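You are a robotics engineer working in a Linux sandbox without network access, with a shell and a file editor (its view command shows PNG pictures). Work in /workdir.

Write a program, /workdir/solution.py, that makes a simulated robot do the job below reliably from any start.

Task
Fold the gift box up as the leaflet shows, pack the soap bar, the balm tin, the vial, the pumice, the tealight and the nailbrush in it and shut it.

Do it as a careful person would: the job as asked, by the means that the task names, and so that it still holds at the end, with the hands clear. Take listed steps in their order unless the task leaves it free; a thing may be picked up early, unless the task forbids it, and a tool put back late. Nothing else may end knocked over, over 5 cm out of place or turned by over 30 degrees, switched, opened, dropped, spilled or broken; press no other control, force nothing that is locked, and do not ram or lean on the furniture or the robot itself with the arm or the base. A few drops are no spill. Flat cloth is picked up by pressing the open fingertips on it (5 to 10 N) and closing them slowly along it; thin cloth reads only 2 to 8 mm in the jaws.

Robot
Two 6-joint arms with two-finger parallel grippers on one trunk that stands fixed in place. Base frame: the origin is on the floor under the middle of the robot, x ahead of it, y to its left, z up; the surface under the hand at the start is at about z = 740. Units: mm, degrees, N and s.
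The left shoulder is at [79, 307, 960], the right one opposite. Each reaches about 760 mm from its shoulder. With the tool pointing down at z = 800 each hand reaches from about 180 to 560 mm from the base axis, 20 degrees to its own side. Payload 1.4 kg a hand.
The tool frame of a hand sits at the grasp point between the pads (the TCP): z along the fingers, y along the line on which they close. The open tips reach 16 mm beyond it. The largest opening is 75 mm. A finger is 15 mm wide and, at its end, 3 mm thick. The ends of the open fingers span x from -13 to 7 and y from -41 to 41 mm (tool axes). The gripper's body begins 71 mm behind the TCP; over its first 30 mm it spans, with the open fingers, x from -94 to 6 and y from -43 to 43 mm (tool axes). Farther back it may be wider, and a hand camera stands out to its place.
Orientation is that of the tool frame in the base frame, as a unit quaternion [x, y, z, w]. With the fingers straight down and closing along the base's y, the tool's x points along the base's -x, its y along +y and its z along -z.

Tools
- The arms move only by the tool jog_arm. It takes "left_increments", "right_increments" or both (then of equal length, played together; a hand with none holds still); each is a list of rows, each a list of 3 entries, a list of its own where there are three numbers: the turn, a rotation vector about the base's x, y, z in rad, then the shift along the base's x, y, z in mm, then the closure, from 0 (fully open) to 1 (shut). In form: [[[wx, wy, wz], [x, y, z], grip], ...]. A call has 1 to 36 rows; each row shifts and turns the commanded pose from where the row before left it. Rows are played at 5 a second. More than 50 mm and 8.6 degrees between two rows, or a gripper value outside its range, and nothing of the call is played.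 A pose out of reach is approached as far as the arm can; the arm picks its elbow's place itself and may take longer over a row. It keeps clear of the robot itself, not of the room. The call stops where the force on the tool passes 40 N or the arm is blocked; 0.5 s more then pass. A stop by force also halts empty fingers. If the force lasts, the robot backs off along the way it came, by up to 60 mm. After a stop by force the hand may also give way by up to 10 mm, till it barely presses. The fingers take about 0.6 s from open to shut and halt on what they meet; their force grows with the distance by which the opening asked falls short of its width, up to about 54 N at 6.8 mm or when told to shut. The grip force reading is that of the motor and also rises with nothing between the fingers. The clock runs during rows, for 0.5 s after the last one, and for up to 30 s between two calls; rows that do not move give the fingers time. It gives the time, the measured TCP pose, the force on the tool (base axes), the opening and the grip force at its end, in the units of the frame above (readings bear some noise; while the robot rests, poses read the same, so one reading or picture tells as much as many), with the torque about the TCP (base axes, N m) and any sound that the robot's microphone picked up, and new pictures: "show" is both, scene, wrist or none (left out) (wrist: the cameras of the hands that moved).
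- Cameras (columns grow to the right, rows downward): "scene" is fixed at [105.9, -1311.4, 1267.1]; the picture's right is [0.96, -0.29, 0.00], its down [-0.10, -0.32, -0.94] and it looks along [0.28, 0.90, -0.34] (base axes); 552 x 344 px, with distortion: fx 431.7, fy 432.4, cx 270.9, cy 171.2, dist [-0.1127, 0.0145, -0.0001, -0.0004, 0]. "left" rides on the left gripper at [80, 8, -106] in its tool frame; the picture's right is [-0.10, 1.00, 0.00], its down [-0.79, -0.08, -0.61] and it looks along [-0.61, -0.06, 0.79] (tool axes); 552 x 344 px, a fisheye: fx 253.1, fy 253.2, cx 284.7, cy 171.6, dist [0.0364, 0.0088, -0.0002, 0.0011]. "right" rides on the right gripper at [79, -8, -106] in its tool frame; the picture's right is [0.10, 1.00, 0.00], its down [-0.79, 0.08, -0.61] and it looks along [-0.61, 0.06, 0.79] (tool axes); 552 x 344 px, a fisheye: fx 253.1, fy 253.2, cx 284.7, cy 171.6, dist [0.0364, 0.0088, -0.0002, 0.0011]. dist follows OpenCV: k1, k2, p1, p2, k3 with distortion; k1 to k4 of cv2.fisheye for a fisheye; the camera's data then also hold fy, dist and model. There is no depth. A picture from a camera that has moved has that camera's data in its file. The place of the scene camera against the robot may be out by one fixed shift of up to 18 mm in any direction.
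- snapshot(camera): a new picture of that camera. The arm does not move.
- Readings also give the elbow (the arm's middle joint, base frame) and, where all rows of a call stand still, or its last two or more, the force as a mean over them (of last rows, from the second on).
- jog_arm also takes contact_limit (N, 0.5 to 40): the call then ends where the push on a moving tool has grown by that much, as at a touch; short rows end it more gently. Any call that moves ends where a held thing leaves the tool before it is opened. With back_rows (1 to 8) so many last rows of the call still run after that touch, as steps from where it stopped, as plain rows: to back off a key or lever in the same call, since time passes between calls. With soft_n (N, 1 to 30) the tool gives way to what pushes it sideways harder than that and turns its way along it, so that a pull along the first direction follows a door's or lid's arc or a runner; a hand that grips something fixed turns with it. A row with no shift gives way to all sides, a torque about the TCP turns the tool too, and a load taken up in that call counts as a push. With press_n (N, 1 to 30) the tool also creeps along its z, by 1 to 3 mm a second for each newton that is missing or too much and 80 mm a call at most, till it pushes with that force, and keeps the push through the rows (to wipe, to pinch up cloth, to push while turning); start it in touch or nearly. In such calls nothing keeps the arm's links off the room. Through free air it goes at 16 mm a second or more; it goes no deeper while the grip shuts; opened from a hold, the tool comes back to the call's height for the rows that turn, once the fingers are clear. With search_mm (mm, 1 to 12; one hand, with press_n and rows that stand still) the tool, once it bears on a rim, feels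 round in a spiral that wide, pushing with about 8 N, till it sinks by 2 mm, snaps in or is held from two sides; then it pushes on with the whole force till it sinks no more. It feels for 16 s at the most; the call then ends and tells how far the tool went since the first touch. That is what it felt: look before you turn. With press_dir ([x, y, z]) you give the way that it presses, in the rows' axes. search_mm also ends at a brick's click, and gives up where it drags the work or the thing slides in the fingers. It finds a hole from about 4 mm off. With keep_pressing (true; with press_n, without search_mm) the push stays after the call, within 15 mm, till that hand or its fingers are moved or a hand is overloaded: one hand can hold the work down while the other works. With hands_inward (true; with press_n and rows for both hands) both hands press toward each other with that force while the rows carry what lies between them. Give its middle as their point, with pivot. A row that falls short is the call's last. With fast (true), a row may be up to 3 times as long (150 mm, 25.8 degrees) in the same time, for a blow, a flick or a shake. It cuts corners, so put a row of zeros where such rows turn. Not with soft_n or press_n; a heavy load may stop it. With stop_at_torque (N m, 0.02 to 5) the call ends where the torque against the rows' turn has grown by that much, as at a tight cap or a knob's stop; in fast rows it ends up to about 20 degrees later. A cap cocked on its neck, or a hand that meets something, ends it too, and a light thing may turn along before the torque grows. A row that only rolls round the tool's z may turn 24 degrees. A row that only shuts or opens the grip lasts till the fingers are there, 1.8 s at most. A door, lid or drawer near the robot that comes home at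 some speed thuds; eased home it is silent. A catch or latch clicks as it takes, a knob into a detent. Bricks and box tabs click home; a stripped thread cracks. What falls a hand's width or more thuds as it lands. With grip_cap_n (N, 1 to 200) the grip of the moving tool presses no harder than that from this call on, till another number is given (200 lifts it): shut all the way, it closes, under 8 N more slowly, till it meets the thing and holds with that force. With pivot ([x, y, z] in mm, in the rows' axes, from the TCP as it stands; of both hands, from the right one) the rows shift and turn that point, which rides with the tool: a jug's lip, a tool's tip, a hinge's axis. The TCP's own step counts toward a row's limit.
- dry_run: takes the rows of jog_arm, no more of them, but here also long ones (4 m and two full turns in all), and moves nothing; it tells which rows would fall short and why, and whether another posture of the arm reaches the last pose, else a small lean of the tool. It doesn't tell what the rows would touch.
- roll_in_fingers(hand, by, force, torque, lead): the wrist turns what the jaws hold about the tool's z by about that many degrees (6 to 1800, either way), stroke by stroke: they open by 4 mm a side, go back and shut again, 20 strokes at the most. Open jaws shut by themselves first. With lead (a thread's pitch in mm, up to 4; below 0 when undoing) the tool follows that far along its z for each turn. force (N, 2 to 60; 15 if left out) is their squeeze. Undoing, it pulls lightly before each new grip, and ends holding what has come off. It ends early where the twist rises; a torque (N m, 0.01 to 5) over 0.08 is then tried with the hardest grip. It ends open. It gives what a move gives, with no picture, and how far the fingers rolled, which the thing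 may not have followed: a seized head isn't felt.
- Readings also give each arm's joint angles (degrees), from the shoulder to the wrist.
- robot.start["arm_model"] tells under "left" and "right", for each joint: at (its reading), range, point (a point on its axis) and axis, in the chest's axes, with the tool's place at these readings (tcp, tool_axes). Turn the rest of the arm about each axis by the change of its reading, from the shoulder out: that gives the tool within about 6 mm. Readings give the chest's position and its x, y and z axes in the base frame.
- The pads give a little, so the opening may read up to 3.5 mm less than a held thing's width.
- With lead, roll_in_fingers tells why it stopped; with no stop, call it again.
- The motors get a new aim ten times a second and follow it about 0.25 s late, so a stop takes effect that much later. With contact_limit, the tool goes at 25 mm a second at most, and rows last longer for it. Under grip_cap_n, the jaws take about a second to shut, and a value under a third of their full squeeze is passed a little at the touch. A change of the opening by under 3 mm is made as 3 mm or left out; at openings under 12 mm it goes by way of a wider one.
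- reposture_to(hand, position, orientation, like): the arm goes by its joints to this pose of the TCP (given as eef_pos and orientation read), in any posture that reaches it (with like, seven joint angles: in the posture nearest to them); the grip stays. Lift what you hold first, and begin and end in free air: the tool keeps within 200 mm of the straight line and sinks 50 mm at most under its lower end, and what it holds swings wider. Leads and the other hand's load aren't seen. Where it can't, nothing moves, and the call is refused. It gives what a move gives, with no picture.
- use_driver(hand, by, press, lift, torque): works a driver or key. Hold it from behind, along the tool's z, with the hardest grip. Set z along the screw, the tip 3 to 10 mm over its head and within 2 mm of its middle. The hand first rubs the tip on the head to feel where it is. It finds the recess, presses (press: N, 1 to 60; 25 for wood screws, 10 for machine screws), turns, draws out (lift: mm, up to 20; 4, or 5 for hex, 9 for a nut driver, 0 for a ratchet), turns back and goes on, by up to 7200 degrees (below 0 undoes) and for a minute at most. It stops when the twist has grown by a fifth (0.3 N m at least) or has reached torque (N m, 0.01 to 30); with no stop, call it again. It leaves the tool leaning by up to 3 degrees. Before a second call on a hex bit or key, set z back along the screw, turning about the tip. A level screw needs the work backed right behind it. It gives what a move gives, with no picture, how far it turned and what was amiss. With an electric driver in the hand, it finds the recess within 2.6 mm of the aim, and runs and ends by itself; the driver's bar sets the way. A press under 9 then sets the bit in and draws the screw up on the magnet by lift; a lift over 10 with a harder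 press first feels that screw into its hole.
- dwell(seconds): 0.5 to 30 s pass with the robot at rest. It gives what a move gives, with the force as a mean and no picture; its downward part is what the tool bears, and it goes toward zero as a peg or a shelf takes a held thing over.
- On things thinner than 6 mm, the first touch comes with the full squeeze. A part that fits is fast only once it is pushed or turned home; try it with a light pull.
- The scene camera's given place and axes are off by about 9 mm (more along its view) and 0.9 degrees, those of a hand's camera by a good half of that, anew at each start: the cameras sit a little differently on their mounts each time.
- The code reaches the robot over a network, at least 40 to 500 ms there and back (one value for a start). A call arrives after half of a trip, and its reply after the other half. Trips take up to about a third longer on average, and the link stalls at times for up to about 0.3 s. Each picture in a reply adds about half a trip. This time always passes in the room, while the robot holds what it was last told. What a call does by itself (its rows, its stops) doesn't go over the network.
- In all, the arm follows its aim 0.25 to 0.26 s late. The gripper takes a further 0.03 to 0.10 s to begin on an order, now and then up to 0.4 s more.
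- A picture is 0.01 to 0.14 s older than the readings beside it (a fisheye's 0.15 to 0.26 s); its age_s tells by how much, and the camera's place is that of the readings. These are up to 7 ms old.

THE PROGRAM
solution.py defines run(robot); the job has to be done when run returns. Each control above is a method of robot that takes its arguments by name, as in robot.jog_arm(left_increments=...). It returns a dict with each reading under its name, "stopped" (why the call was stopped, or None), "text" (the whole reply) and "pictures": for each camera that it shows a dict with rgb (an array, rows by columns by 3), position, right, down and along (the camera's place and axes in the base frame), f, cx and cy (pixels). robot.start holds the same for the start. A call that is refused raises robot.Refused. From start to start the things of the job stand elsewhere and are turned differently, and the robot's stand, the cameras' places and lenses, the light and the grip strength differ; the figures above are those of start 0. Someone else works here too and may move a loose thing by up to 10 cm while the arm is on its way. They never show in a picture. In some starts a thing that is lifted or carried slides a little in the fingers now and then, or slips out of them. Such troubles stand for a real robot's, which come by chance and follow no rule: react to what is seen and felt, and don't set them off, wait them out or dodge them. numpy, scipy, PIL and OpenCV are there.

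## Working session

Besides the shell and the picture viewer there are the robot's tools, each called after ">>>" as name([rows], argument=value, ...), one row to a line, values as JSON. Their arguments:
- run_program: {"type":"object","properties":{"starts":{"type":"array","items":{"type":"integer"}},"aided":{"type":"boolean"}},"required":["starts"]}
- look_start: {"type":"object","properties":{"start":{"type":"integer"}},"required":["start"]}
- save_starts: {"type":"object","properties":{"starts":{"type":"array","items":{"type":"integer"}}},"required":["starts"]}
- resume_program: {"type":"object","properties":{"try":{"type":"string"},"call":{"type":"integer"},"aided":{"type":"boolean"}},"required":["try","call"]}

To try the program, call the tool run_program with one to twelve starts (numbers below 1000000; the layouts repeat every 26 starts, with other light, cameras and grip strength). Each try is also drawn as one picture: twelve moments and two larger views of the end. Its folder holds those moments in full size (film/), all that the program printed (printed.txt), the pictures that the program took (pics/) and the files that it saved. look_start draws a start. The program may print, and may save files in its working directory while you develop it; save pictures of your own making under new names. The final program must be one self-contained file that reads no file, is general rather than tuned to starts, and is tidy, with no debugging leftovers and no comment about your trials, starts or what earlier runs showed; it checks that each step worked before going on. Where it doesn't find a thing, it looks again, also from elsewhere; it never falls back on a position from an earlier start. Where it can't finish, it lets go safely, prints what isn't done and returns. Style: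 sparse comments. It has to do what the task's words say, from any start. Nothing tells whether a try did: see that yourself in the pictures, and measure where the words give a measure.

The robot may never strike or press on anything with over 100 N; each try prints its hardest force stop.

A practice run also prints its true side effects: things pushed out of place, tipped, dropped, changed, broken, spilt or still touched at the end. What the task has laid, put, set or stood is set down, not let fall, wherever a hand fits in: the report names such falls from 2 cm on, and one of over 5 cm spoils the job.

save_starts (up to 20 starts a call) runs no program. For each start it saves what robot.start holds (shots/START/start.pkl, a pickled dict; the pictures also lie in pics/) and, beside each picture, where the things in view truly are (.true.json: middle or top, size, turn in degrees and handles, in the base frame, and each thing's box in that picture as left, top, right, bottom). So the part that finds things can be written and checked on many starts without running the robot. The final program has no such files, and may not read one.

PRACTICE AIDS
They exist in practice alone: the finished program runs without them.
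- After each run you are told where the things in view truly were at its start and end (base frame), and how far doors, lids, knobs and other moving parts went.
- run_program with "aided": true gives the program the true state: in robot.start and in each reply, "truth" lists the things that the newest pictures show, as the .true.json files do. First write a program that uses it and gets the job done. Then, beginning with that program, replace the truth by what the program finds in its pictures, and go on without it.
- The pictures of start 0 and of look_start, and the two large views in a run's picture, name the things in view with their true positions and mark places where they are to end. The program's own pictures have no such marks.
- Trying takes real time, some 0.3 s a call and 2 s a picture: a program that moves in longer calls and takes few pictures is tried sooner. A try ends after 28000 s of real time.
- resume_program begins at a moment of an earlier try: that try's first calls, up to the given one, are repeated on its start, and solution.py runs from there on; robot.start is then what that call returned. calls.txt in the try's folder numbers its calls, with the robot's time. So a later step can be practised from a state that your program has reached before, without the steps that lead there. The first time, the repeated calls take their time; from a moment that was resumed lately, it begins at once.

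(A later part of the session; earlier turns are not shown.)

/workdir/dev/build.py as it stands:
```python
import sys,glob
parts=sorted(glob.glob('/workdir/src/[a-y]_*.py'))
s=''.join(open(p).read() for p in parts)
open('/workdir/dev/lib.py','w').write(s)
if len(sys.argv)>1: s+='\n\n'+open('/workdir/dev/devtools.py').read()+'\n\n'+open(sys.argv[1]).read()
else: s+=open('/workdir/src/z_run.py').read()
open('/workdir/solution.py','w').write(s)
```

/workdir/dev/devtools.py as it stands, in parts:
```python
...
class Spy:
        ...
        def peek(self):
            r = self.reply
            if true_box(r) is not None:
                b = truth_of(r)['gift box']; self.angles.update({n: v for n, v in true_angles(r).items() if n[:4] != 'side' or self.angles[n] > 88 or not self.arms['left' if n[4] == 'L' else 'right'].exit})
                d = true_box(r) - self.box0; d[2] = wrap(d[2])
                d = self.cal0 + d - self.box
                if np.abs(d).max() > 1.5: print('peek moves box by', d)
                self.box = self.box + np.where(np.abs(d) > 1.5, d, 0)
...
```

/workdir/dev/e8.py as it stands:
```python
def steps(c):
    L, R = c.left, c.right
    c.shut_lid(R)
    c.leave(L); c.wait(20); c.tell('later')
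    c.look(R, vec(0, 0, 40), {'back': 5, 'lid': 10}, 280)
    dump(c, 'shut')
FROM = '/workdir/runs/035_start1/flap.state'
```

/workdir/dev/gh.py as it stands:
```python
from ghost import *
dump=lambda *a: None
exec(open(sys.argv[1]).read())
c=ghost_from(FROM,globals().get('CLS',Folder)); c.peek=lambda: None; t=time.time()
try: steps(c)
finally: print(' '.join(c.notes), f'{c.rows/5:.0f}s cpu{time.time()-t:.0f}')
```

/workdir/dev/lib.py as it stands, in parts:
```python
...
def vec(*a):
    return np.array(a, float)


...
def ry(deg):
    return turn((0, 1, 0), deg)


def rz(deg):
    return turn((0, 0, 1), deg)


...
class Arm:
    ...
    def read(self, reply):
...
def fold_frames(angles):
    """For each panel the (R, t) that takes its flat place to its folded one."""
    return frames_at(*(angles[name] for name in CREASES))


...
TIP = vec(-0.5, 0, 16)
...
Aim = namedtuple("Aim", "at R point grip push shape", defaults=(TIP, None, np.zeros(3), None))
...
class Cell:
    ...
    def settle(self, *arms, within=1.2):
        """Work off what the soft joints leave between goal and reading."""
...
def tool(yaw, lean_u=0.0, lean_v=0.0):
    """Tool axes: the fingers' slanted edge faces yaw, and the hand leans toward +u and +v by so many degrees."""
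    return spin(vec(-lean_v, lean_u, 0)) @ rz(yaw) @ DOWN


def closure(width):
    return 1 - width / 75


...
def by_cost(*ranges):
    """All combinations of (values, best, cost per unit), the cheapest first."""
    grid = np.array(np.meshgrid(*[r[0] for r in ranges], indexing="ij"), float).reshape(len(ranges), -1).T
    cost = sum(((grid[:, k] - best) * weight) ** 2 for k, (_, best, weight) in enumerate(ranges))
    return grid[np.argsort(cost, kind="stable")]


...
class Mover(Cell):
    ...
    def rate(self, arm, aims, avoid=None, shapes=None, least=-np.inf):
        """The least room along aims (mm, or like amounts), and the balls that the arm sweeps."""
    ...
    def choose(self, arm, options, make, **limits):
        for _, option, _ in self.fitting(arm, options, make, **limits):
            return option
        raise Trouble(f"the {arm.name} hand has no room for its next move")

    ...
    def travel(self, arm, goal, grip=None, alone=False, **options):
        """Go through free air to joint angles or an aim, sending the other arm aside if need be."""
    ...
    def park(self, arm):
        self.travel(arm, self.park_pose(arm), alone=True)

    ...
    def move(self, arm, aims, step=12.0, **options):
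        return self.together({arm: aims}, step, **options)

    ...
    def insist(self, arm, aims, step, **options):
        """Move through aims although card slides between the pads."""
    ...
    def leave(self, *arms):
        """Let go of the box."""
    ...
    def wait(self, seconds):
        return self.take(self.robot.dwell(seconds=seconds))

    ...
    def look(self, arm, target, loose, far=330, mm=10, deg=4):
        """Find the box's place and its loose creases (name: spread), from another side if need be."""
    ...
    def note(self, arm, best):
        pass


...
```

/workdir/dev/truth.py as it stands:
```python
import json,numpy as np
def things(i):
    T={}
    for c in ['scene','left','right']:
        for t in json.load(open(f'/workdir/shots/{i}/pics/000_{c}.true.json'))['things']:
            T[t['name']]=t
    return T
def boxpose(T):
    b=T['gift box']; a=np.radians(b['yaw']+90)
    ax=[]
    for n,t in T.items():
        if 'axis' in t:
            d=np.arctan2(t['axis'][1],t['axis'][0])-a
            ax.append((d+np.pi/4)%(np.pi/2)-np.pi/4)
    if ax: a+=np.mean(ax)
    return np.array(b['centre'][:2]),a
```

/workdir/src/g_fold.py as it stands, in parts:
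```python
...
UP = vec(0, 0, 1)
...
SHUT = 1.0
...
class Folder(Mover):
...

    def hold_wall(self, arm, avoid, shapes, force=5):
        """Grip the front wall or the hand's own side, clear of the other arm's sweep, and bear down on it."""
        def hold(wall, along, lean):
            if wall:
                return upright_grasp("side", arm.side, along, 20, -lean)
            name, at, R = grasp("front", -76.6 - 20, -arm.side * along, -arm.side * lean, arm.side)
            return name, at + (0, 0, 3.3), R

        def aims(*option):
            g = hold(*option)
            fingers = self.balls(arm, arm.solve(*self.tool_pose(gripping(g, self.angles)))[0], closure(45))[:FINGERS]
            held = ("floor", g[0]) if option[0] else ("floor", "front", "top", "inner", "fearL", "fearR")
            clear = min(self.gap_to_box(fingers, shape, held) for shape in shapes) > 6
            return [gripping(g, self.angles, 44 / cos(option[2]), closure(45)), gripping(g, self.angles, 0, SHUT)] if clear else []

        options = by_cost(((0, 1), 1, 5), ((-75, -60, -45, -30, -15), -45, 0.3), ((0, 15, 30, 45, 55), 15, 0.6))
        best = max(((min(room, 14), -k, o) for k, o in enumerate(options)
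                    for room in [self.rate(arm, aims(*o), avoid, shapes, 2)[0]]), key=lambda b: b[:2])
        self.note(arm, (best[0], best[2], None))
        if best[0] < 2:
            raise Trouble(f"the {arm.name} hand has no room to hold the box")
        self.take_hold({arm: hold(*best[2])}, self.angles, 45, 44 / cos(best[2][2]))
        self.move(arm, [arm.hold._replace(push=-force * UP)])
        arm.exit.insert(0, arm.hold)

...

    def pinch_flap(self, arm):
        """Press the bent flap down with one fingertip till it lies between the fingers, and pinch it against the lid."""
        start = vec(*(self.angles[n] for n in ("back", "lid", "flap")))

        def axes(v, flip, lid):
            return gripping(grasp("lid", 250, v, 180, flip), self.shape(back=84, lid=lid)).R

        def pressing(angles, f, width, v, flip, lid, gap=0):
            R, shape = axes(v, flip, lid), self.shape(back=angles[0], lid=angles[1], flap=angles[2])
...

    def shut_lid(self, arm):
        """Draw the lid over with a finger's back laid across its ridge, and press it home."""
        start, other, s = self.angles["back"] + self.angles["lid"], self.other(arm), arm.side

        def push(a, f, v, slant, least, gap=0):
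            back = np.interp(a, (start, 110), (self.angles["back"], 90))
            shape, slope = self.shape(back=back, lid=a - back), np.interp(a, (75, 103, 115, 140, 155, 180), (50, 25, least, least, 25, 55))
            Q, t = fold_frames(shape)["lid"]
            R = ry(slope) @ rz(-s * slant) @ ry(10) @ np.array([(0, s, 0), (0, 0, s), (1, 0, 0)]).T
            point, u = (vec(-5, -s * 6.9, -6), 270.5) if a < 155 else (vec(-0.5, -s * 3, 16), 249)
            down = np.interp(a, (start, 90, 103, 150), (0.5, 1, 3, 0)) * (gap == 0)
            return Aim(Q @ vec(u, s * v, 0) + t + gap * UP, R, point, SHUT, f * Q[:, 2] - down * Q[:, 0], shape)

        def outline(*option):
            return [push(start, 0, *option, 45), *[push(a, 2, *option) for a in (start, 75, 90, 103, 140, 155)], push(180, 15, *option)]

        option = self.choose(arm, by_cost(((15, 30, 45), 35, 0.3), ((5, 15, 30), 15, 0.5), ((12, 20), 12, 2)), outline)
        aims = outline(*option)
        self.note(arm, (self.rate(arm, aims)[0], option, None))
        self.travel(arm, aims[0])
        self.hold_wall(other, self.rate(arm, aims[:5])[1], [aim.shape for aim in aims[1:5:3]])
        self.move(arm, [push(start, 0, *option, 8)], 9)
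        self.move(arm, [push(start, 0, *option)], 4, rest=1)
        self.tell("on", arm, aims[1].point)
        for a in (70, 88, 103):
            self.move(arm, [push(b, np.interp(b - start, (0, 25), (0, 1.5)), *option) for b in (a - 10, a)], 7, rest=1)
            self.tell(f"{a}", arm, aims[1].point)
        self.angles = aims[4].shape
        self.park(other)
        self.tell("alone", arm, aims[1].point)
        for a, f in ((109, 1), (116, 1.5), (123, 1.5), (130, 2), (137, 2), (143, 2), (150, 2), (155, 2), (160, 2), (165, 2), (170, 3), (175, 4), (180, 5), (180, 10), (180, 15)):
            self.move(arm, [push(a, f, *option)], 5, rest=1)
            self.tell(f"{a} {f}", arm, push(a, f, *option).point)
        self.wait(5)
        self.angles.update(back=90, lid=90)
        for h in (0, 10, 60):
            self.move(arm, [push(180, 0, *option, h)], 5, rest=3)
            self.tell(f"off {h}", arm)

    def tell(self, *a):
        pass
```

>>> resume_program(try="035_start1", call=283, aided=true)

```text
start 1: the program ran to its end; ended at 813 s after 36 calls; force stops 0; side effects: gift box lid is still touched; picture: runs/039_start1/film.png
truly, at the start (base frame, mm): gift box middle [362.0, -56.0, 741.0], turned -97.0 degrees; soap bar middle [357.0, 182.0, 757.0], turned -96.0 degrees; gift box inside top [364.0, -56.0, 743.0], turned -97.0 degrees; balm tin middle [440.0, 167.0, 757.0], turned -110.0 degrees; vial middle [524.0, 151.0, 757.0], turned -103.0 degrees; pumice middle [339.0, -346.0, 757.0], turned 59.0 degrees; tealight middle [418.0, -379.0, 756.0], turned 67.0 degrees; nailbrush middle [496.0, -413.0, 757.0], turned 73.0 degrees; yellow t-shirt middle [492.0, 481.0, 773.0], its own corners (two of the hem, then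 the upper outer ends) [[507.0, 525.0, 741.0], [512.0, 470.0, 741.0], [511.0, 382.0, 741.0], [441.0, 526.0, 741.0]], the middle of its top edge [490.0, 451.0, 797.0], 19% lying open; muslin middle [504.0, -653.0, 754.0], its own corners [[494.0, -583.0, 741.0], [440.0, -628.0, 741.0], [534.0, -691.0, 767.0], [579.0, -621.0, 741.0]], 22% lying open; brush board middle [418.0, -379.0, 744.0], turned 67.0 degrees; soap board middle [440.0, 167.0, 744.0], turned -100.0 degrees; gift box left front ear middle [276.0, 86.0, 741.0], turned to -0.0 degrees (shut 90.0, open 0.0); gift box left side middle [378.0, 74.0, 741.0], turned to 0.0 degrees (shut 90.0, open 0.0)
truly, at the end (base frame, mm): gift box middle [290.0, -64.0, 741.0], turned -99.0 degrees; soap bar middle [357.0, 182.0, 757.0], turned -96.0 degrees; gift box inside top [292.0, -64.0, 743.0], turned -99.0 degrees; balm tin middle [440.0, 167.0, 757.0], turned -110.0 degrees; vial middle [524.0, 151.0, 757.0], turned -103.0 degrees; pumice middle [339.0, -346.0, 757.0], turned 59.0 degrees; tealight middle [418.0, -379.0, 756.0], turned 67.0 degrees; nailbrush middle [496.0, -413.0, 757.0], turned 73.0 degrees; gift box lid flap middle [354.0, -74.0, 920.0], turned to 86.1 degrees (shut 90.0, open 0.0); gift box lid middle [385.0, -79.0, 851.0], turned to 46.0 degrees (shut 90.0, open 0.0); gift box right lid wing middle [350.0, -178.0, 852.0], turned to 84.4 degrees (shut 90.0, open 0.0); gift box left lid wing middle [382.0, 27.0, 852.0], turned to 84.5 degrees (shut 90.0, open 0.0); gift box back wall middle [380.0, -78.0, 761.0], turned to 52.5 degrees (shut 90.0, open 0.0); gift box right back ear middle [350.0, -154.0, 767.0], turned to 88.6 degrees (shut 90.0, open 0.0); gift box wall top middle [217.0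, -52.0, 791.0], turned to 81.8 degrees (shut 90.0, open 0.0); gift box left back ear middle [375.0, 3.0, 767.0], turned to 88.7 degrees (shut 90.0, open 0.0)
truly, parts that move: gift box left front ear turns from 90 (shut) to 0 (open) degrees: -0 at the start, -0 to 89.6 on the way, 89.6 at the end; gift box left side turns from 90 (shut) to 0 (open) degrees: 0 at the start, 0 to 88.9 on the way, 88.9 at the end; gift box lid flap turns from 90 (shut) to 0 (open) degrees: 90.7 at the start, 84.9 to 90.7 on the way, 86.1 at the end; gift box left lid wing turns from 90 (shut) to 0 (open) degrees: 84.3 at the start, 84.3 to 86.8 on the way, 84.5 at the end; gift box lid turns from 90 (shut) to 0 (open) degrees: 12 at the start, 11.9 to 77.6 on the way, 46 at the end; gift box right lid wing turns from 90 (shut) to 0 (open) degrees: 84.1 at the start, 84.1 to 87.2 on the way, 84.4 at the end; gift box left back ear turns from 90 (shut) to 0 (open) degrees: 90.1 at the start, 88.7 to 90.1 on the way, 88.7 at the end; gift box back wall turns from 90 (shut) to 0 (open) degrees: 41.1 at the start, 41.1 to 90.5 on the way, 52.5 at the end
 plan right [15, 15, 12] None 10
 plan left [0, -45, 45] None 12
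on t742 r tip[201,-13,149] lag[-2,2,1] P[-0.1,-0.2,-0.7] w0.0 box[343. -64.  -6.] 
70 t745 r tip[153,-13,177] lag[-2,2,-0] P[-1.2,-0.6,-0.3] w0.0 box[343. -64.  -5.] lid=15
88 t748 r tip[97,-13,191] lag[-2,2,-1] P[-0.4,-0.1,-1.1] w0.0 lid=19
103 t750 r tip[48,-13,189] lag[-3,2,-3] P[0.0,-0.5,-3.0] w0.0 lid=25
alone t757 r tip[48,-13,188] lag[-3,2,-3] P[0.4,-0.4,-3.3] w0.0 back=80
109 1 t758 r tip[28,-13,185] lag[-3,2,-3] P[1.1,-0.4,-1.7] w0.0 back=86
116 1.5 t760 r tip[12,-13,179] lag[-3,2,-3] P[1.5,-0.2,-2.1] w0.0 back=90 inner=98
123 1.5 t761 r tip[-2,-13,171] lag[-1,2,-2] P[0.7,-0.4,-2.3] w0.0 lid=32
130 2 t763 r tip[-17,-13,161] lag[-2,2,-2] P[1.0,-0.1,-1.9] w0.0 lid=39
137 2 t764 r tip[-30,-13,149] lag[-2,2,-2] P[1.1,-0.2,-2.2] w0.0 lid=46
143 2 t766 r tip[-40,-14,137] lag[-2,1,-2] P[1.0,-0.4,-2.0] w0.0 box[344. -65.  -5.] lid=53 wingR=87 wingL=87
150 2 t768 r tip[-51,-14,122] lag[-3,1,-2] P[2.2,0.1,-2.4] w0.0 box[344. -65.  -6.] lid=60
155 2 t769 r tip[-37,-12,102] lag[-3,3,-2] P[-0.7,-0.3,-1.0] w0.0 box[343. -65.  -6.] lid=65
160 2 t770 r tip[-42,-14,91] lag[-4,1,-3] P[0.4,-0.1,-1.6] w0.0 box[342. -66.  -6.] lid=71
165 2 t772 r tip[-41,-13,87] lag[1,2,3] P[-0.5,0.0,-2.4] w0.0 box[341. -66.  -6.] lid=72
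170 3 t773 r tip[-37,-12,85] lag[8,3,11] P[1.5,1.3,-8.5] w0.0 
175 4 t775 r tip[-30,-10,83] lag[16,5,19] P[1.4,2.2,-12.2] w0.0 flap=85 lid=78
180 5 t776 r tip[-20,-6,80] lag[26,9,27] P[1.2,2.8,-15.5] w0.0 
180 10 t777 r tip[-20,-7,79] lag[26,8,26] P[1.3,3.0,-19.6] w0.0 
180 15 t778 r tip[-22,-10,74] lag[25,5,22] P[0.2,2.6,-21.9] w0.0 
off 0 t786 r tip[-17,-5,81] lag[26,10,27] P[1.4,2.2,-11.3] w0.0 box[341. -65.  -6.] 
off 10 t788 r tip[-24,-3,82] lag[19,12,18] P[-2.2,-0.0,-2.7] w0.0 box[335. -63.  -4.] 
off 60 t791 r tip[-41,-14,115] lag[2,1,2] P[-0.4,-0.2,0.4] w0.0 box[320. -70.  -5.] lid=66
later t811 
   >> 36 taken
 saw 8 right [334.4 -66.   -8.4] [40.7 -3.7  0.3] n104 0.47 back=80±2.7(52) lid=96±2.5(46)
CHECKPOINT shut call 319
```

```bash
cd /workdir; python - <<'EOF'
p='src/g_fold.py'; s=open(p).read()
a=s.index("    def shut_lid(self"); b=s.index("    def tell(self")
s=s[:a]+'''    def shut_lid(self, arm):
        """Draw the lid over with one finger's pad, tuck the flap in with the other finger, and press the lid home."""
        start, other, s = self.angles["back"] + self.angles["lid"], self.other(arm), arm.side

        def push(a, f, v, slant, width=60, gap=0):
            back = np.interp(a, (start, 112), (self.angles["back"], 90))
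            shape = self.shape(back=back, lid=a - back)
            Q, t = fold_frames(shape)["lid"]
            slope = np.interp(a, (60, 90, 103, 142, 157, 169, 180), (62, 52, 40, 38, 66, 54, 80))
            R = ry(slope) @ rz(-s * slant * np.interp(a, (142, 157), (1, 0))) @ np.array([(0, s, 0), (0, 0, s), (1, 0, 0)]).T
            over = np.interp(a, (103, 142), (16, 26))
            point, u = (vec(-0.5, s * width / 2, 16 - over), 270.5) if a < 142 else (vec(-0.5, s * width / 2, 16), 270.5 - over)
            down = np.interp(a, (start, 90, 103, 150), (0.5, 1, 3, 0)) * (gap == 0)
            return Aim(Q @ vec(u, s * v, 0) + t + gap * UP, R, point, closure(width), f * Q[:, 2] - down * Q[:, 0], shape)

        def outline(*option):
            return [push(start, 0, *option, gap=45), *[push(a, 2, *option) for a in (start, 75, 90, 103, 142, 157)],
                    push(169, 3, *option, 27), push(180, 15, *option)]

        option = self.choose(arm, by_cost(((15, 30, 45), 35, 0.3), ((0, 15, 30), 15, 0.5)), outline)
        aims = outline(*option)
        self.note(arm, (self.rate(arm, aims)[0], option, None))
        self.travel(arm, aims[0])
        self.hold_wall(other, self.rate(arm, aims[:5])[1], [aim.shape for aim in aims[1:5:3]])
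        self.move(arm, [push(start, 0, *option, gap=8)], 9)
        self.move(arm, [push(start, 0, *option)], 4, rest=1)
        self.tell("on", arm, aims[1].point)
        for a in (70, 88, 103):
            self.move(arm, [push(b, np.interp(b - start, (0, 25), (0, 1.5)), *option) for b in (a - 10, a)], 7, rest=1)
            self.tell(f"{a}", arm, aims[1].point)
        self.angles = aims[4].shape
        self.park(other)
        for a, f, w in ((111, 1, 60), (120, 1.5, 60), (131, 2, 60), (142, 2, 60), (150, 2, 60), (157, 2, 60), (157, 2, 36), (157, 2, 27), (163, 2.5, 27),
                        (169, 3, 27), (171, 3, 40), (174, 4, 60), (180, 5, 60), (180, 10, 60), (180, 15, 60)):
            aim = push(a, f, *option, w)
            self.insist(arm, [aim], 5, rest=2)
            self.tell(f"{a} {f} {w}", arm, aim.point)
        self.wait(5)
        self.angles.update(back=90, lid=90)
        for h in (0, 10, 60):
            self.move(arm, [push(180, 0, *option, gap=h)], 5, rest=3)
            self.tell(f"off {h}", arm, aim.point)

'''+s[b:]
open(p,'w').write(s)
EOF
python dev/build.py dev/e8.py; cd dev; python gh.py e8.py
```

```text
r[15,15]14 l[0,-30,55]4 88s cpu2
```

>>> resume_program(try="035_start1", call=283, aided=true)

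```text
start 1: the program ran to its end; ended at 816 s after 36 calls; force stops 0; side effects: none; picture: runs/040_start1/film.png
truly, at the start (base frame, mm): gift box middle [362.0, -56.0, 741.0], turned -97.0 degrees; soap bar middle [357.0, 182.0, 757.0], turned -96.0 degrees; gift box inside top [364.0, -56.0, 743.0], turned -97.0 degrees; balm tin middle [440.0, 167.0, 757.0], turned -110.0 degrees; vial middle [524.0, 151.0, 757.0], turned -103.0 degrees; pumice middle [339.0, -346.0, 757.0], turned 59.0 degrees; tealight middle [418.0, -379.0, 756.0], turned 67.0 degrees; nailbrush middle [496.0, -413.0, 757.0], turned 73.0 degrees; yellow t-shirt middle [492.0, 481.0, 773.0], its own corners (two of the hem, then the upper outer ends) [[507.0, 525.0, 741.0], [512.0, 470.0, 741.0], [511.0, 382.0, 741.0], [441.0, 526.0, 741.0]], the middle of its top edge [490.0, 451.0, 797.0], 19% lying open; muslin middle [504.0, -653.0, 754.0], its own corners [[494.0, -583.0, 741.0], [440.0, -628.0, 741.0], [534.0, -691.0, 767.0], [579.0, -621.0, 741.0]], 22% lying open; brush board middle [418.0, -379.0, 744.0], turned 67.0 degrees; soap board middle [440.0, 167.0, 744.0], turned -100.0 degrees; gift box left front ear middle [276.0, 86.0, 741.0], turned to -0.0 degrees (shut 90.0, open 0.0); gift box left side middle [378.0, 74.0, 741.0], turned to 0.0 degrees (shut 90.0, open 0.0)
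truly, at the end (base frame, mm): gift box middle [310.0, -64.0, 741.0], turned -97.0 degrees; soap bar middle [357.0, 182.0, 757.0], turned -96.0 degrees; gift box inside top [312.0, -64.0, 743.0], turned -97.0 degrees; balm tin middle [440.0, 167.0, 757.0], turned -110.0 degrees; vial middle [524.0, 151.0, 757.0], turned -103.0 degrees; pumice middle [339.0, -346.0, 757.0], turned 59.0 degrees; tealight middle [418.0, -379.0, 756.0], turned 67.0 degrees; nailbrush middle [496.0, -413.0, 757.0], turned 73.0 degrees; gift box lid middle [334.0, -66.0, 831.0], turned to 63.0 degrees (shut 90.0, open 0.0); gift box lid flap middle [267.0, -59.0, 852.0], turned to 99.9 degrees (shut 90.0, open 0.0); gift box right lid wing middle [309.0, -167.0, 817.0], turned to 86.7 degrees (shut 90.0, open 0.0); gift box left lid wing middle [333.0, 38.0, 817.0], turned to 86.7 degrees (shut 90.0, open 0.0); gift box wall top middle [237.0, -55.0, 791.0], turned to 84.0 degrees (shut 90.0, open 0.0); gift box back wall middle [389.0, -73.0, 766.0], turned to 82.6 degrees (shut 90.0, open 0.0); gift box right back ear middle [374.0, -151.0, 766.0], turned to 89.0 degrees (shut 90.0, open 0.0); gift box right side middle [298.0, -170.0, 766.0], turned to 88.9 degrees (shut 90.0, open 0.0)
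truly, parts that move: gift box left front ear turns from 90 (shut) to 0 (open) degrees: -0 at the start, -0 to 89.6 on the way, 89.6 at the end; gift box left side turns from 90 (shut) to 0 (open) degrees: 0 at the start, 0 to 88.9 on the way, 88.9 at the end; gift box lid flap turns from 90 (shut) to 0 (open) degrees: 90.7 at the start, 90.7 to 113 on the way, 99.9 at the end; gift box left lid wing turns from 90 (shut) to 0 (open) degrees: 84.3 at the start, 84.3 to 86.8 on the way, 86.7 at the end; gift box lid turns from 90 (shut) to 0 (open) degrees: 12 at the start, 12 to 89.7 on the way, 63 at the end; gift box right lid wing turns from 90 (shut) to 0 (open) degrees: 84.1 at the start, 84.1 to 87.6 on the way, 86.7 at the end; gift box left back ear turns from 90 (shut) to 0 (open) degrees: 90.1 at the start, 90.1 to 90.1 on the way, 90.1 at the end; gift box back wall turns from 90 (shut) to 0 (open) degrees: 41.1 at the start, 41.1 to 89.1 on the way, 82.6 at the end
 plan right [15, 15] None 14
 plan left [0, -30, 55] None 4
on t742 r tip[202,-12,149] lag[-1,3,1] P[-0.4,-0.3,-0.6] w60.3 box[344. -65.  -6.] 
70 t744 r tip[155,-12,178] lag[0,3,1] P[-1.1,-0.5,-0.3] w60.3 lid=15
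88 t747 r tip[98,-12,191] lag[-2,3,-1] P[-0.2,-0.4,-1.6] w60.6 box[343. -65.  -6.] lid=20
103 t750 r tip[47,-13,185] lag[-5,2,-7] P[1.5,-0.5,-2.9] w60.6 lid=24
111 1 60 t759 r tip[23,-13,181] lag[-3,2,-6] P[1.5,-0.3,-2.4] w60.6 back=89 inner=98
120 1.5 60 t761 r tip[3,-14,174] lag[-3,1,-3] P[1.7,-0.2,-2.4] w60.6 box[342. -65.  -6.] lid=31
131 2 60 t763 r tip[-19,-15,162] lag[-1,-0,1] P[1.2,0.3,-2.5] w60.6 lid=40
142 2 60 t765 r tip[-19,-12,122] lag[-3,3,-3] P[1.0,-0.3,-1.9] w60.3 box[342. -66.  -6.] lid=53 wingR=87
150 2 60 t767 r tip[-29,-14,109] lag[-4,1,-3] P[0.9,-0.2,-2.6] w60.3 box[338. -67.  -6.] lid=60
157 2 60 t769 r tip[-36,-14,97] lag[-4,1,-2] P[0.3,-0.4,-2.4] w60.3 box[337. -67.  -6.] lid=67
157 2 36 t770 r tip[-40,-15,94] lag[-8,0,-5] P[1.1,-0.4,-2.1] w36.4 box[333. -67.  -6.] flap=96 lid=68
157 2 27 t771 r tip[-40,-15,94] lag[-8,-0,-5] P[1.0,-0.2,-1.6] w26.5 box[335. -67.  -6.] flap=113
163 2.5 27 t773 r tip[-44,-15,81] lag[-8,-0,-6] P[0.6,-0.5,-1.3] w26.5 box[337. -68.  -6.] lid=75
169 3 27 t774 r tip[-47,-15,68] lag[-8,-0,-7] P[1.2,-0.4,-2.2] w26.5 flap=111 lid=82
171 3 40 t776 r tip[-41,-15,72] lag[-1,-0,1] P[0.7,0.1,-4.2] w39.5 box[334. -68.  -6.] flap=100
174 4 60 t777 r tip[-29,-14,78] lag[12,1,14] P[-1.2,0.7,-7.9] w59.3 box[330. -67.  -7.] top=83 inner=96 lid=78
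180 5 60 t778 r tip[-29,-12,63] lag[13,3,10] P[-1.1,0.5,-8.0] w59.3 box[324. -64.  -6.] lid=86
180 10 60 t780 r tip[-29,-12,61] lag[13,3,9] P[-1.5,0.7,-11.0] w59.3 
180 15 60 t781 r tip[-31,-13,59] lag[11,2,6] P[-1.9,0.8,-13.5] w59.0 box[324. -64.  -6.] z745.0 tilt2 lid=90
off 0 t789 r tip[-34,-12,58] lag[8,3,6] P[-0.7,0.0,-2.0] w59.8 box[316. -63.  -6.] 
off 10 t791 r tip[-37,-13,63] lag[5,2,1] P[-0.2,-0.4,-0.9] w59.8 box[313. -63.  -6.] lid=85
off 60 t794 r tip[-40,-15,113] lag[2,0,1] P[0.2,-0.2,-1.1] w59.8 box[310. -64.  -7.] lid=65 wingL=87
later t814 lid=63
   >> 36 taken
 saw 8 right [315.8 -57.2  -6.5] [2.1 5.1 0.2] n230 0.95 back=80±0.3(83) lid=65±0.4(63)
CHECKPOINT shut call 319
```

```bash
cd /workdir; python - <<'EOF'
p='src/g_fold.py'; s=open(p).read()
s=s.replace('''    def hold_wall(self''','''    def press_top(self, arm):
        """Press the rolled wall down till its tabs click into the floor."""
        def aims(v, yaw):
            R = tool(arm.side * yaw, -4, arm.side * 5)
            at = vec(-73, arm.side * v, 52)
            return [Aim(at + 45 * UP, R, TIP, SHUT), Aim(at + 5 * UP, R), Aim(at, R, push=-3 * UP), Aim(at, R, push=-22 * UP)]

        down = aims(*self.choose(arm, by_cost(((0, 30, 55), 30, 0.3), ((-60, -30, 0, 30), 0, 0.3)), aims))
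        self.travel(arm, down[0])
        self.move(arm, down[1:2], 10, rest=1)
        self.settle(arm)
        self.move(arm, down[2:], 4, rest=3)
        self.tell("pressed", arm)
        self.move(arm, down[2::-1], 8)

    def hold_wall(self''')
s=s.replace("(60, 90, 103, 142, 157, 169, 180), (62, 52, 40, 38, 66, 54, 80)","(60, 90, 103, 142, 157, 168, 169, 170), (62, 52, 40, 38, 66, 55, 72, 86)")
s=s.replace("push(169, 3, *option, 27), push(180, 15, *option)]","push(168, 3, *option, 27), push(180, 15, *option)]")
s=s.replace("(169, 3, 27), (171, 3, 40), (174, 4, 60),","(168, 2.5, 27), (169, 2.5, 36), (170, 2.5, 60), (175, 3, 60),")
s=s.replace("(157, 2, 60), (157, 2, 36), (157, 2, 27), (163, 2.5, 27)","(157, 1.5, 60), (157, 1.5, 38), (157, 1.5, 27), (163, 2, 27)")
open(p,'w').write(s)
EOF
cat > dev/e8.py <<'EOF'
def steps(c):
    L, R = c.left, c.right
    c.peek()
    c.press_top(R)
    c.shut_lid(R)
    c.leave(L); c.wait(20); c.tell('later')
    c.look(R, vec(0, 0, 40), {'back': 5, 'lid': 10}, 280)
    dump(c, 'shut')
FROM = '/workdir/runs/034_start1/bentflap.state'
EOF
python dev/build.py dev/e8.py; cd dev; python gh.py e8.py
```

```text
r[15,15]15 l[0,-30,55]4 99s cpu2
```

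>>> resume_program(try="034_start1", call=256, aided=true)

```text
start 1: the program ran to its end; ended at 762 s after 42 calls; force stops 0; side effects: none; picture: runs/041_start1/film.png
truly, at the start (base frame, mm): gift box middle [362.0, -56.0, 741.0], turned -97.0 degrees; soap bar middle [357.0, 182.0, 757.0], turned -96.0 degrees; gift box inside top [364.0, -56.0, 743.0], turned -97.0 degrees; balm tin middle [440.0, 167.0, 757.0], turned -110.0 degrees; vial middle [524.0, 151.0, 757.0], turned -103.0 degrees; pumice middle [339.0, -346.0, 757.0], turned 59.0 degrees; tealight middle [418.0, -379.0, 756.0], turned 67.0 degrees; nailbrush middle [496.0, -413.0, 757.0], turned 73.0 degrees; yellow t-shirt middle [492.0, 481.0, 773.0], its own corners (two of the hem, then the upper outer ends) [[507.0, 525.0, 741.0], [512.0, 470.0, 741.0], [511.0, 382.0, 741.0], [441.0, 526.0, 741.0]], the middle of its top edge [490.0, 451.0, 797.0], 19% lying open; muslin middle [504.0, -653.0, 754.0], its own corners [[494.0, -583.0, 741.0], [440.0, -628.0, 741.0], [534.0, -691.0, 767.0], [579.0, -621.0, 741.0]], 22% lying open; brush board middle [418.0, -379.0, 744.0], turned 67.0 degrees; soap board middle [440.0, 167.0, 744.0], turned -100.0 degrees; gift box left front ear middle [276.0, 86.0, 741.0], turned to -0.0 degrees (shut 90.0, open 0.0); gift box left side middle [378.0, 74.0, 741.0], turned to 0.0 degrees (shut 90.0, open 0.0)
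truly, at the end (base frame, mm): gift box middle [337.0, -66.0, 741.0], turned -95.0 degrees; soap bar middle [357.0, 182.0, 757.0], turned -96.0 degrees; gift box inside top [338.0, -66.0, 743.0], turned -95.0 degrees; balm tin middle [440.0, 167.0, 757.0], turned -110.0 degrees; vial middle [524.0, 151.0, 757.0], turned -103.0 degrees; pumice middle [339.0, -346.0, 757.0], turned 59.0 degrees; tealight middle [418.0, -379.0, 756.0], turned 67.0 degrees; nailbrush middle [496.0, -413.0, 757.0], turned 73.0 degrees; gift box lid middle [341.0, -66.0, 787.0], turned to 92.2 degrees (shut 90.0, open 0.0); gift box wall top middle [263.0, -59.0, 791.0], turned to 82.6 degrees (shut 90.0, open 0.0); gift box inner wall middle [267.0, -59.0, 767.0], turned to 96.5 degrees (shut 90.0, open 0.0); gift box lid flap middle [271.0, -59.0, 764.0], turned to 88.0 degrees (shut 90.0, open 0.0); gift box back wall middle [413.0, -73.0, 766.0], turned to 90.3 degrees (shut 90.0, open 0.0); gift box right lid wing middle [329.0, -168.0, 768.0], turned to 87.9 degrees (shut 90.0, open 0.0); gift box front wall middle [260.0, -58.0, 766.0], turned to 89.5 degrees (shut 90.0, open 0.0); gift box right side middle [327.0, -172.0, 766.0], turned to 89.7 degrees (shut 90.0, open 0.0)
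truly, parts that move: gift box left front ear turns from 90 (shut) to 0 (open) degrees: -0 at the start, -0 to 89.6 on the way, 89.6 at the end; gift box left side turns from 90 (shut) to 0 (open) degrees: 0 at the start, 0 to 88.8 on the way, 88.8 at the end; gift box lid flap turns from 90 (shut) to 0 (open) degrees: 77 at the start, 76.9 to 114.5 on the way, 88 at the end; gift box left lid wing turns from 90 (shut) to 0 (open) degrees: 84.3 at the start, 84.3 to 84.3 on the way, 84.3 at the end; gift box lid turns from 90 (shut) to 0 (open) degrees: 12.3 at the start, 11.9 to 92.2 on the way, 92.2 at the end; gift box right lid wing turns from 90 (shut) to 0 (open) degrees: 84.2 at the start, 84.1 to 87.9 on the way, 87.9 at the end; gift box left back ear turns from 90 (shut) to 0 (open) degrees: 90 at the start, 90 to 90 on the way, 90 at the end; gift box back wall turns from 90 (shut) to 0 (open) degrees: 37.9 at the start, 37.9 to 90.3 on the way, 90.3 at the end
peek moves box by [-2.6 -2.1  0.4]
pressed t666 r tip[-75,-33,51] lag[-2,-3,-1] P[-0.3,0.5,-21.6] w0.0 box[345. -63.  -5.] top=82 inner=97
 plan right [15, 15] None 13
 plan left [0, -30, 55] None 4
on t685 r tip[211,-17,143] lag[1,-2,1] P[0.7,0.4,-1.6] w60.1 box[345. -62.  -5.] z742.0 tilt1 
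70 t688 r tip[156,-16,177] lag[0,-1,1] P[-1.0,0.2,-0.9] w60.1 lid=15
88 t691 r tip[99,-14,189] lag[-1,1,-3] P[-0.8,-0.1,-0.9] w60.1 lid=18
103 t693 r tip[50,-14,186] lag[-2,1,-5] P[0.3,-0.0,-2.5] w60.3 box[344. -62.  -5.] lid=23
111 1 60 t702 r tip[26,-15,182] lag[-0,0,-4] P[-0.5,-0.2,-1.7] w60.3 box[341. -62.  -5.] back=88
120 1.5 60 t704 r tip[5,-15,176] lag[-1,-0,-1] P[0.6,0.2,-2.2] w60.3 lid=29
131 2 60 t707 r tip[-17,-16,157] lag[-0,-1,-4] P[-1.5,0.0,-0.4] w60.3 lid=41
142 2 60 t709 r tip[-18,-13,123] lag[-2,2,-2] P[0.8,0.0,-2.0] w60.3 box[339. -64.  -5.] lid=51 wingR=86
150 2 60 t711 r tip[-27,-14,111] lag[-2,1,-1] P[0.2,0.1,-2.6] w60.3 box[335. -64.  -6.] lid=58
157 1.5 60 t712 r tip[-33,-14,101] lag[-1,1,2] P[0.3,0.1,-2.6] w60.1 lid=64
157 1.5 38 t714 r tip[-34,-14,98] lag[-3,1,-0] P[0.3,-0.2,-2.0] w38.5 flap=101 lid=65
157 1.5 27 t715 r tip[-36,-15,97] lag[-4,0,-2] P[0.8,0.0,-1.8] w26.3 box[337. -65.  -5.] flap=114 lid=67
163 2 27 t717 r tip[-40,-15,84] lag[-4,0,-3] P[0.6,-0.1,-1.7] w26.3 box[339. -65.  -5.] flap=113 lid=74
168 2.5 27 t718 r tip[-43,-15,73] lag[-4,0,-4] P[0.7,-0.2,-1.9] w26.3 box[339. -66.  -5.] lid=79
169 2.5 36 t720 r tip[-43,-15,72] lag[-4,-0,-3] P[0.3,0.1,-2.2] w36.7 flap=96
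170 2.5 60 t722 r tip[-41,-15,72] lag[-1,0,-1] P[-0.4,0.0,-2.7] w59.5 box[337. -65.  -5.] flap=94 lid=82
175 3 60 t723 r tip[-42,-15,61] lag[-1,0,-2] P[-0.3,-0.1,-2.4] w59.5 flap=91 lid=88
180 5 60 t725 r tip[-44,-15,49] lag[-2,0,-4] P[0.0,-0.2,-3.4] w59.5 flap=89 lid=92
180 10 60 t726 r tip[-45,-15,46] lag[-3,-0,-6] P[-0.1,-0.2,-7.5] w59.5 box[337. -66.  -5.] wingR=88
180 15 60 t728 r tip[-46,-15,46] lag[-4,-0,-7] P[-0.1,-0.2,-12.4] w59.8 
off 0 t735 r tip[-45,-16,48] lag[-3,-1,-4] P[0.5,0.1,-1.7] w59.5 
off 10 t737 r tip[-42,-12,64] lag[0,3,1] P[0.1,0.1,-1.4] w59.5 
off 60 t740 r tip[-43,-14,112] lag[-1,1,-0] P[-0.3,0.2,-0.3] w59.5 
later t760 
   >> 42 taken
 saw 7 right [343.2 -65.1  -5.4] [ 2.5 -0.8 -0.7] n195 0.84 back=89±0.6(90) lid=87±0.7(92)
CHECKPOINT shut call 298
```

```bash
cd /workdir; grep -H -i -B1 -A2 "click" runs/*/printed.txt | cut -c1-200 | head -40; ls runs/041_start1
```

```text
runs/030_start1/printed.txt- plan left [0, -45, 15] None 14
runs/030_start1/printed.txt:   >> 30 heard: click, click
runs/030_start1/printed.txt:lid 45 t433 r tip[180,-125,68] lag[-7,1,-5] P[-0.2,0.4,1.9] box[341. -58.  -3.] z743.0 tilt1 wingR=3 fearL=90 top=80 lid=4 [heard: click, click]
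runs/030_start1/printed.txt-lid 70 t435 r tip[140,-127,104] lag[-4,-1,-9] P[-1.0,0.6,2.2] box[341. -58.  -3.] z744.0 tilt2 lid=7
runs/030_start1/printed.txt-lid 90 t437 r tip[97,-129,121] lag[-2,-3,-9] P[-1.5,0.6,2.0] box[341. -58.  -3.] z744.0 tilt2 
--
runs/031_start1/printed.txt-{'top': 78.5, 'inner': 100.5, 'front': 89.5}
runs/031_start1/printed.txt:   >> 4 heard: click, click
runs/031_start1/printed.txt:press 5 t381 r tip[-73,-60,52] lag[-1,-0,-1] P[-0.0,0.0,-4.4] top=81 inner=98 [heard: click, click]
runs/031_start1/printed.txt-{'top': 80.7, 'inner': 98.3, 'front': 89.5}
runs/031_start1/printed.txt-press 10 t382 r tip[-73,-60,52] lag[-1,-1,-1] P[0.1,0.1,-9.6] 
--
runs/033_start1/printed.txt- plan left [0, -70, 45] None 7
runs/033_start1/printed.txt:   >> 9 heard: click, click
runs/033_start1/printed.txt-lid t454 r tip[41,-130,117] lag[3,-4,-4] P[-2.3,1.4,-0.4] w0.0 box[340. -61.  -5.] z745.0 tilt2 wingR=6 top=80
runs/033_start1/printed.txt-off t458 box[340. -60.  -4.] z743.0 tilt1 wingR=2
calls.txt
film
film.png
pics
printed.txt
saw7.pkl
saw7.png
shut.state
solution.py
```

View /workdir/runs/041_start1/saw7.png

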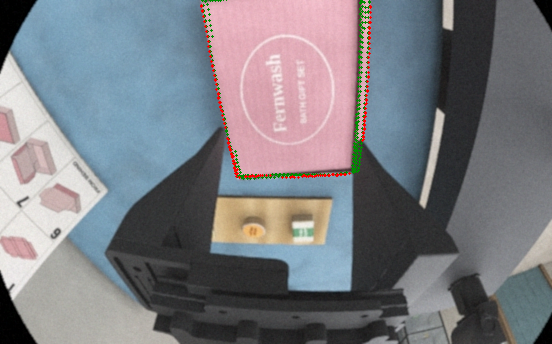

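```bash
cd /workdir; python - <<'EOF'
p='src/g_fold.py'; s=open(p).read()
a=s.index("    def pinch_flap(self"); b=s.index("    def shut_lid(self")
open('dev/old_pinch.txt','w').write(s[a:b])
s=s[:a]+s[b:]
s=s.replace("R = tool(arm.side * yaw, -4, arm.side * 5)\n            at = vec(-73,","R = tool(arm.side * yaw, -2, arm.side * 5)\n            at = vec(-70,")
open(p,'w').write(s)
EOF
cp -r src dev/src_v1; cat runs/006_start1/solution.py | tail -45; grep -l "cal1.pkl" dev/*.py; cat dev/t3.py | head -60; cat dev/lay.py
```

```text
import sys; sys.path.insert(0,'/workdir/dev')
from rig import *
from cam import *
def run(robot):
    g=Rig(robot); rng=np.random.default_rng(1)
    b=[t for t in robot.start['truth'] if t['name']=='gift box'][0]
    ctr=np.array(b['centre'])
    for h,sg in(('right',-1),('left',1)):
        c=g.chain(h); k=0
        qh=g.q(h)
        pic=robot.start['pictures'][h]; p,R=g.pose(h) if h=='left' else g.pose(h)
        co=R.T@(pic['position']-p); al=R.T@pic['along']
        while k<26:
            p=ctr+[rng.uniform(-110,200),sg*rng.uniform(-130,190),rng.uniform(70,160)]
            t=rng.normal(size=2)*22
            R=rotv(np.radians([t[0],t[1],0]))@Rz(-sg*30+rng.uniform(-120,120))@DOWN
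            q,e,m=c.ik(p,R,np.radians([30*(1),30,80,50,90,0]))
            if e>0.5 or m.min()<6 or np.hypot(*t)>45: continue
            cp=p+R@co; d=R@(al+[0.35,0,0.2]); hit=cp+d*(742-cp[2])/d[2]
            if d[2]>-0.5 or np.linalg.norm(hit[:2]-ctr[:2]-[40,0])>90 or cp[0]<220: continue
            gr=0 if k%4 else 1
            rows=g.jrows(h,q,gr)+[[[0,0,0],[0,0,0],gr]]*3
            r=g.play({h:rows},show='wrist'); k+=1
            if r['stopped']: print(r['stopped'])
        qh[0]=np.radians(-15)
        g.play({h:g.jrows(h,qh,0)})
    g.save()
dev/devtools.py
dev/e1.py
dev/t9.py
import sys; sys.path.insert(0,'/workdir/dev')
from flatfit import *
import pickle
from scipy.optimize import least_squares
np.set_printoptions(precision=1,suppress=True,linewidth=170)
out=pickle.load(open('tmp/fits1.pkl','rb'))
half=HALF.copy()
for it in range(3):
    A=[];bb=[]
    for o in out:
        R,t,inf=fit_flat(o['c'],o['R'],o['t'],half,sched=(4,3,3)); o['R'],o['t'],o['inf']=R,t,inf
        ry=rays_cam(o['c'],inf['m'])@R; org=-R.T@t
        k=-org[2]/ry[:,2]; Q=org+ry*k[:,None]
        for q,(i,sg),tt,dist,rz in zip(Q,inf['I'],inf['T'],k,ry[:,2]):
            a,b=half[i],half[i+1]; d=(b-a)/np.linalg.norm(b-a); n=np.array([-d[1],d[0]])
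            e=(q[:2]*[1,sg]-a)@n
            if abs(e)>4: continue
            w=200/dist*abs(rz)/np.sqrt(1+(e/1)**2)
            row=np.zeros(half.size); row[2*i:2*i+2]=(1-tt)*n; row[2*i+2:2*i+4]=tt*n
            A.append(row*w); bb.append(e*w)
    A=np.array(A);bb=np.array(bb)
    half=half+np.linalg.solve(A.T@A+np.eye(half.size)*0.5,A.T@bb).reshape(-1,2)
print(half.round(1).tolist(), np.median([np.median(abs(o['inf']['r'])) for o in out]))
pickle.dump(out,open('tmp/fits1.pkl','wb'))
s=1/3
us=np.arange(-200,330,s); vs=np.arange(170,-170,-s); V,U=np.meshgrid(vs,us,indexing='ij')
acc=np.zeros(U.shape+(3,));W=np.zeros(U.shape)
for o in out:
    X=np.c_[U.ravel(),V.ravel(),np.zeros(U.size)]@o['R'].T+o['t']
    uv=proj_cam(o['c'],X).reshape(*U.shape,2).astype(np.float32)
    im=cv2.remap(o['c']['rgb'],uv[...,0],uv[...,1],cv2.INTER_CUBIC).astype(float)
    ok=cv2.erode((o['c']['rgb'].max(2)>100).astype(np.uint8)|(np.arange(344)[:,None]<120).astype(np.uint8),np.ones((7,7)))
    ok=cv2.remap(ok,uv[...,0],uv[...,1],cv2.INTER_NEAREST)
    d=np.linalg.norm(X,axis=1).reshape(U.shape); hz=abs((o['R'].T@o['t'])[2])
    w=ok*(hz/d)**3*(200/d)**4
    acc+=im*w[...,None];W+=w
im=(acc/(W[...,None]+1e-9)).clip(0,255).astype(np.uint8)[:,:,::-1].copy()
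for u in range(-180,330,20):
    x=int((u+200)/s); cv2.line(im,(x,0),(x,8),(0,0,0)); cv2.putText(im,str(u),(x-12,22),0,0.4,(0,0,0))
for v in range(-160,170,20):
    y=int((170-v)/s); cv2.line(im,(0,y),(8,y),(0,0,0)); cv2.putText(im,str(v),(10,y+4),0,0.4,(0,0,0))
for u,v in half: cv2.circle(im,(int((u+200)/s),int((170-v)/s)),2,(0,128,0),-1)
cv2.imwrite('tmp/m.png',im)
g=(acc/(W[...,None]+1e-9))[...,1]
from scipy.signal import find_peaks
from scipy.ndimage import gaussian_filter1d as gf
def pk(p,x):
    q=gf(p,12)-gf(p,1.5); return x[find_peaks(q,height=1.5)[0]]
print('u creases',pk(g[abs(vs)<35].mean(0),us)); print('u ear',pk(g[abs(abs(vs)-125)<10].mean(0),us))
print('v',pk(g[:,abs(us)<50].mean(1),vs),'lid',pk(g[:,abs(us-200)<40].mean(1),vs),'slit',pk(g[:,abs(us-100)<15].mean(1),vs),pk(g[:,abs(us+100)<15].mean(1),vs),'slot',pk(g[abs(abs(vs)-58)<10].mean(0),us))
import sys; sys.path.insert(0,'/workdir/dev')
import numpy as np, cv2, pickle
from truth import *
from cam import *
SETS=(('soap bar','balm tin','vial'),('pumice','tealight','nailbrush'))
def layout(i):
    T=things(i); ctr,a=boxpose(T); L=dict(box=np.r_[ctr,np.degrees(a)],items={},boards=[])
    for S,bn in zip(SETS,('soap board','brush board')):
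        P=np.array([T[n]['centre'][:2] for n in S if n in T])
        for n in S:
            if n in T: L['items'][n]=np.r_[T[n]['centre'][:2],T[n]['yaw']]
        if bn in T: L['boards'].append(np.r_[T[bn]['centre'][:2],T[bn]['yaw']+90])
        elif len(P)==3:
            d=P[:,None]-P[None]; n=np.linalg.norm(d,axis=2); k=np.unravel_index(n.argmax(),n.shape)
            L['boards'].append(np.r_[P.mean(0),np.degrees(np.arctan2(d[k][1],d[k][0]))])
        else: print(i,'missing',S,len(P))
    return L
if __name__=='__main__':
    import lib
    ims=[]; all={}
    for i in range(26):
        L=all[i]=layout(i); ctr,a=L['box'][:2],np.radians(L['box'][2]); s=3.0
        c=load(f'/workdir/shots/{i}/pics/000_scene.png')
        im=boxview(c,ctr,a,-300,520,-400,400,740,s)[:,:,::-1].copy()
        px=lambda P:np.c_[(P[:,0]+300)/s,(400-P[:,1])/s].round().astype(np.int32)
        B=np.array([[np.cos(a),-np.sin(a)],[np.sin(a),np.cos(a)]])
        for n,(_,_,_,o) in lib.PANELS.items(): cv2.polylines(im,[px(o)],True,(0,0,200),1)
        for x,y,k in L['boards']:
            k=np.radians(k); R=np.array([[np.cos(k),-np.sin(k)],[np.sin(k),np.cos(k)]])
            cv2.polylines(im,[px((np.array([[-130,-60],[130,-60],[130,60],[-130,60]])@R.T+[x,y]-ctr)@B)],True,(0,120,0),1)
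        cv2.polylines(im,[px((np.array([[155,420],[155,-420]])-ctr)@B)],False,(0,255,255),1)
        cv2.putText(im,str(i),(3,16),0,0.6,(0,0,0),4);cv2.putText(im,str(i),(3,16),0,0.6,(0,255,255),1)
        ims.append(im)
    pickle.dump(all,open('/workdir/dev/layouts.pkl','wb'))
    ims+= [ims[0]*0]*4
    cv2.imwrite('/workdir/tmp/m.png',np.vstack([np.hstack(ims[k:k+6]) for k in range(0,30,6)]))
```

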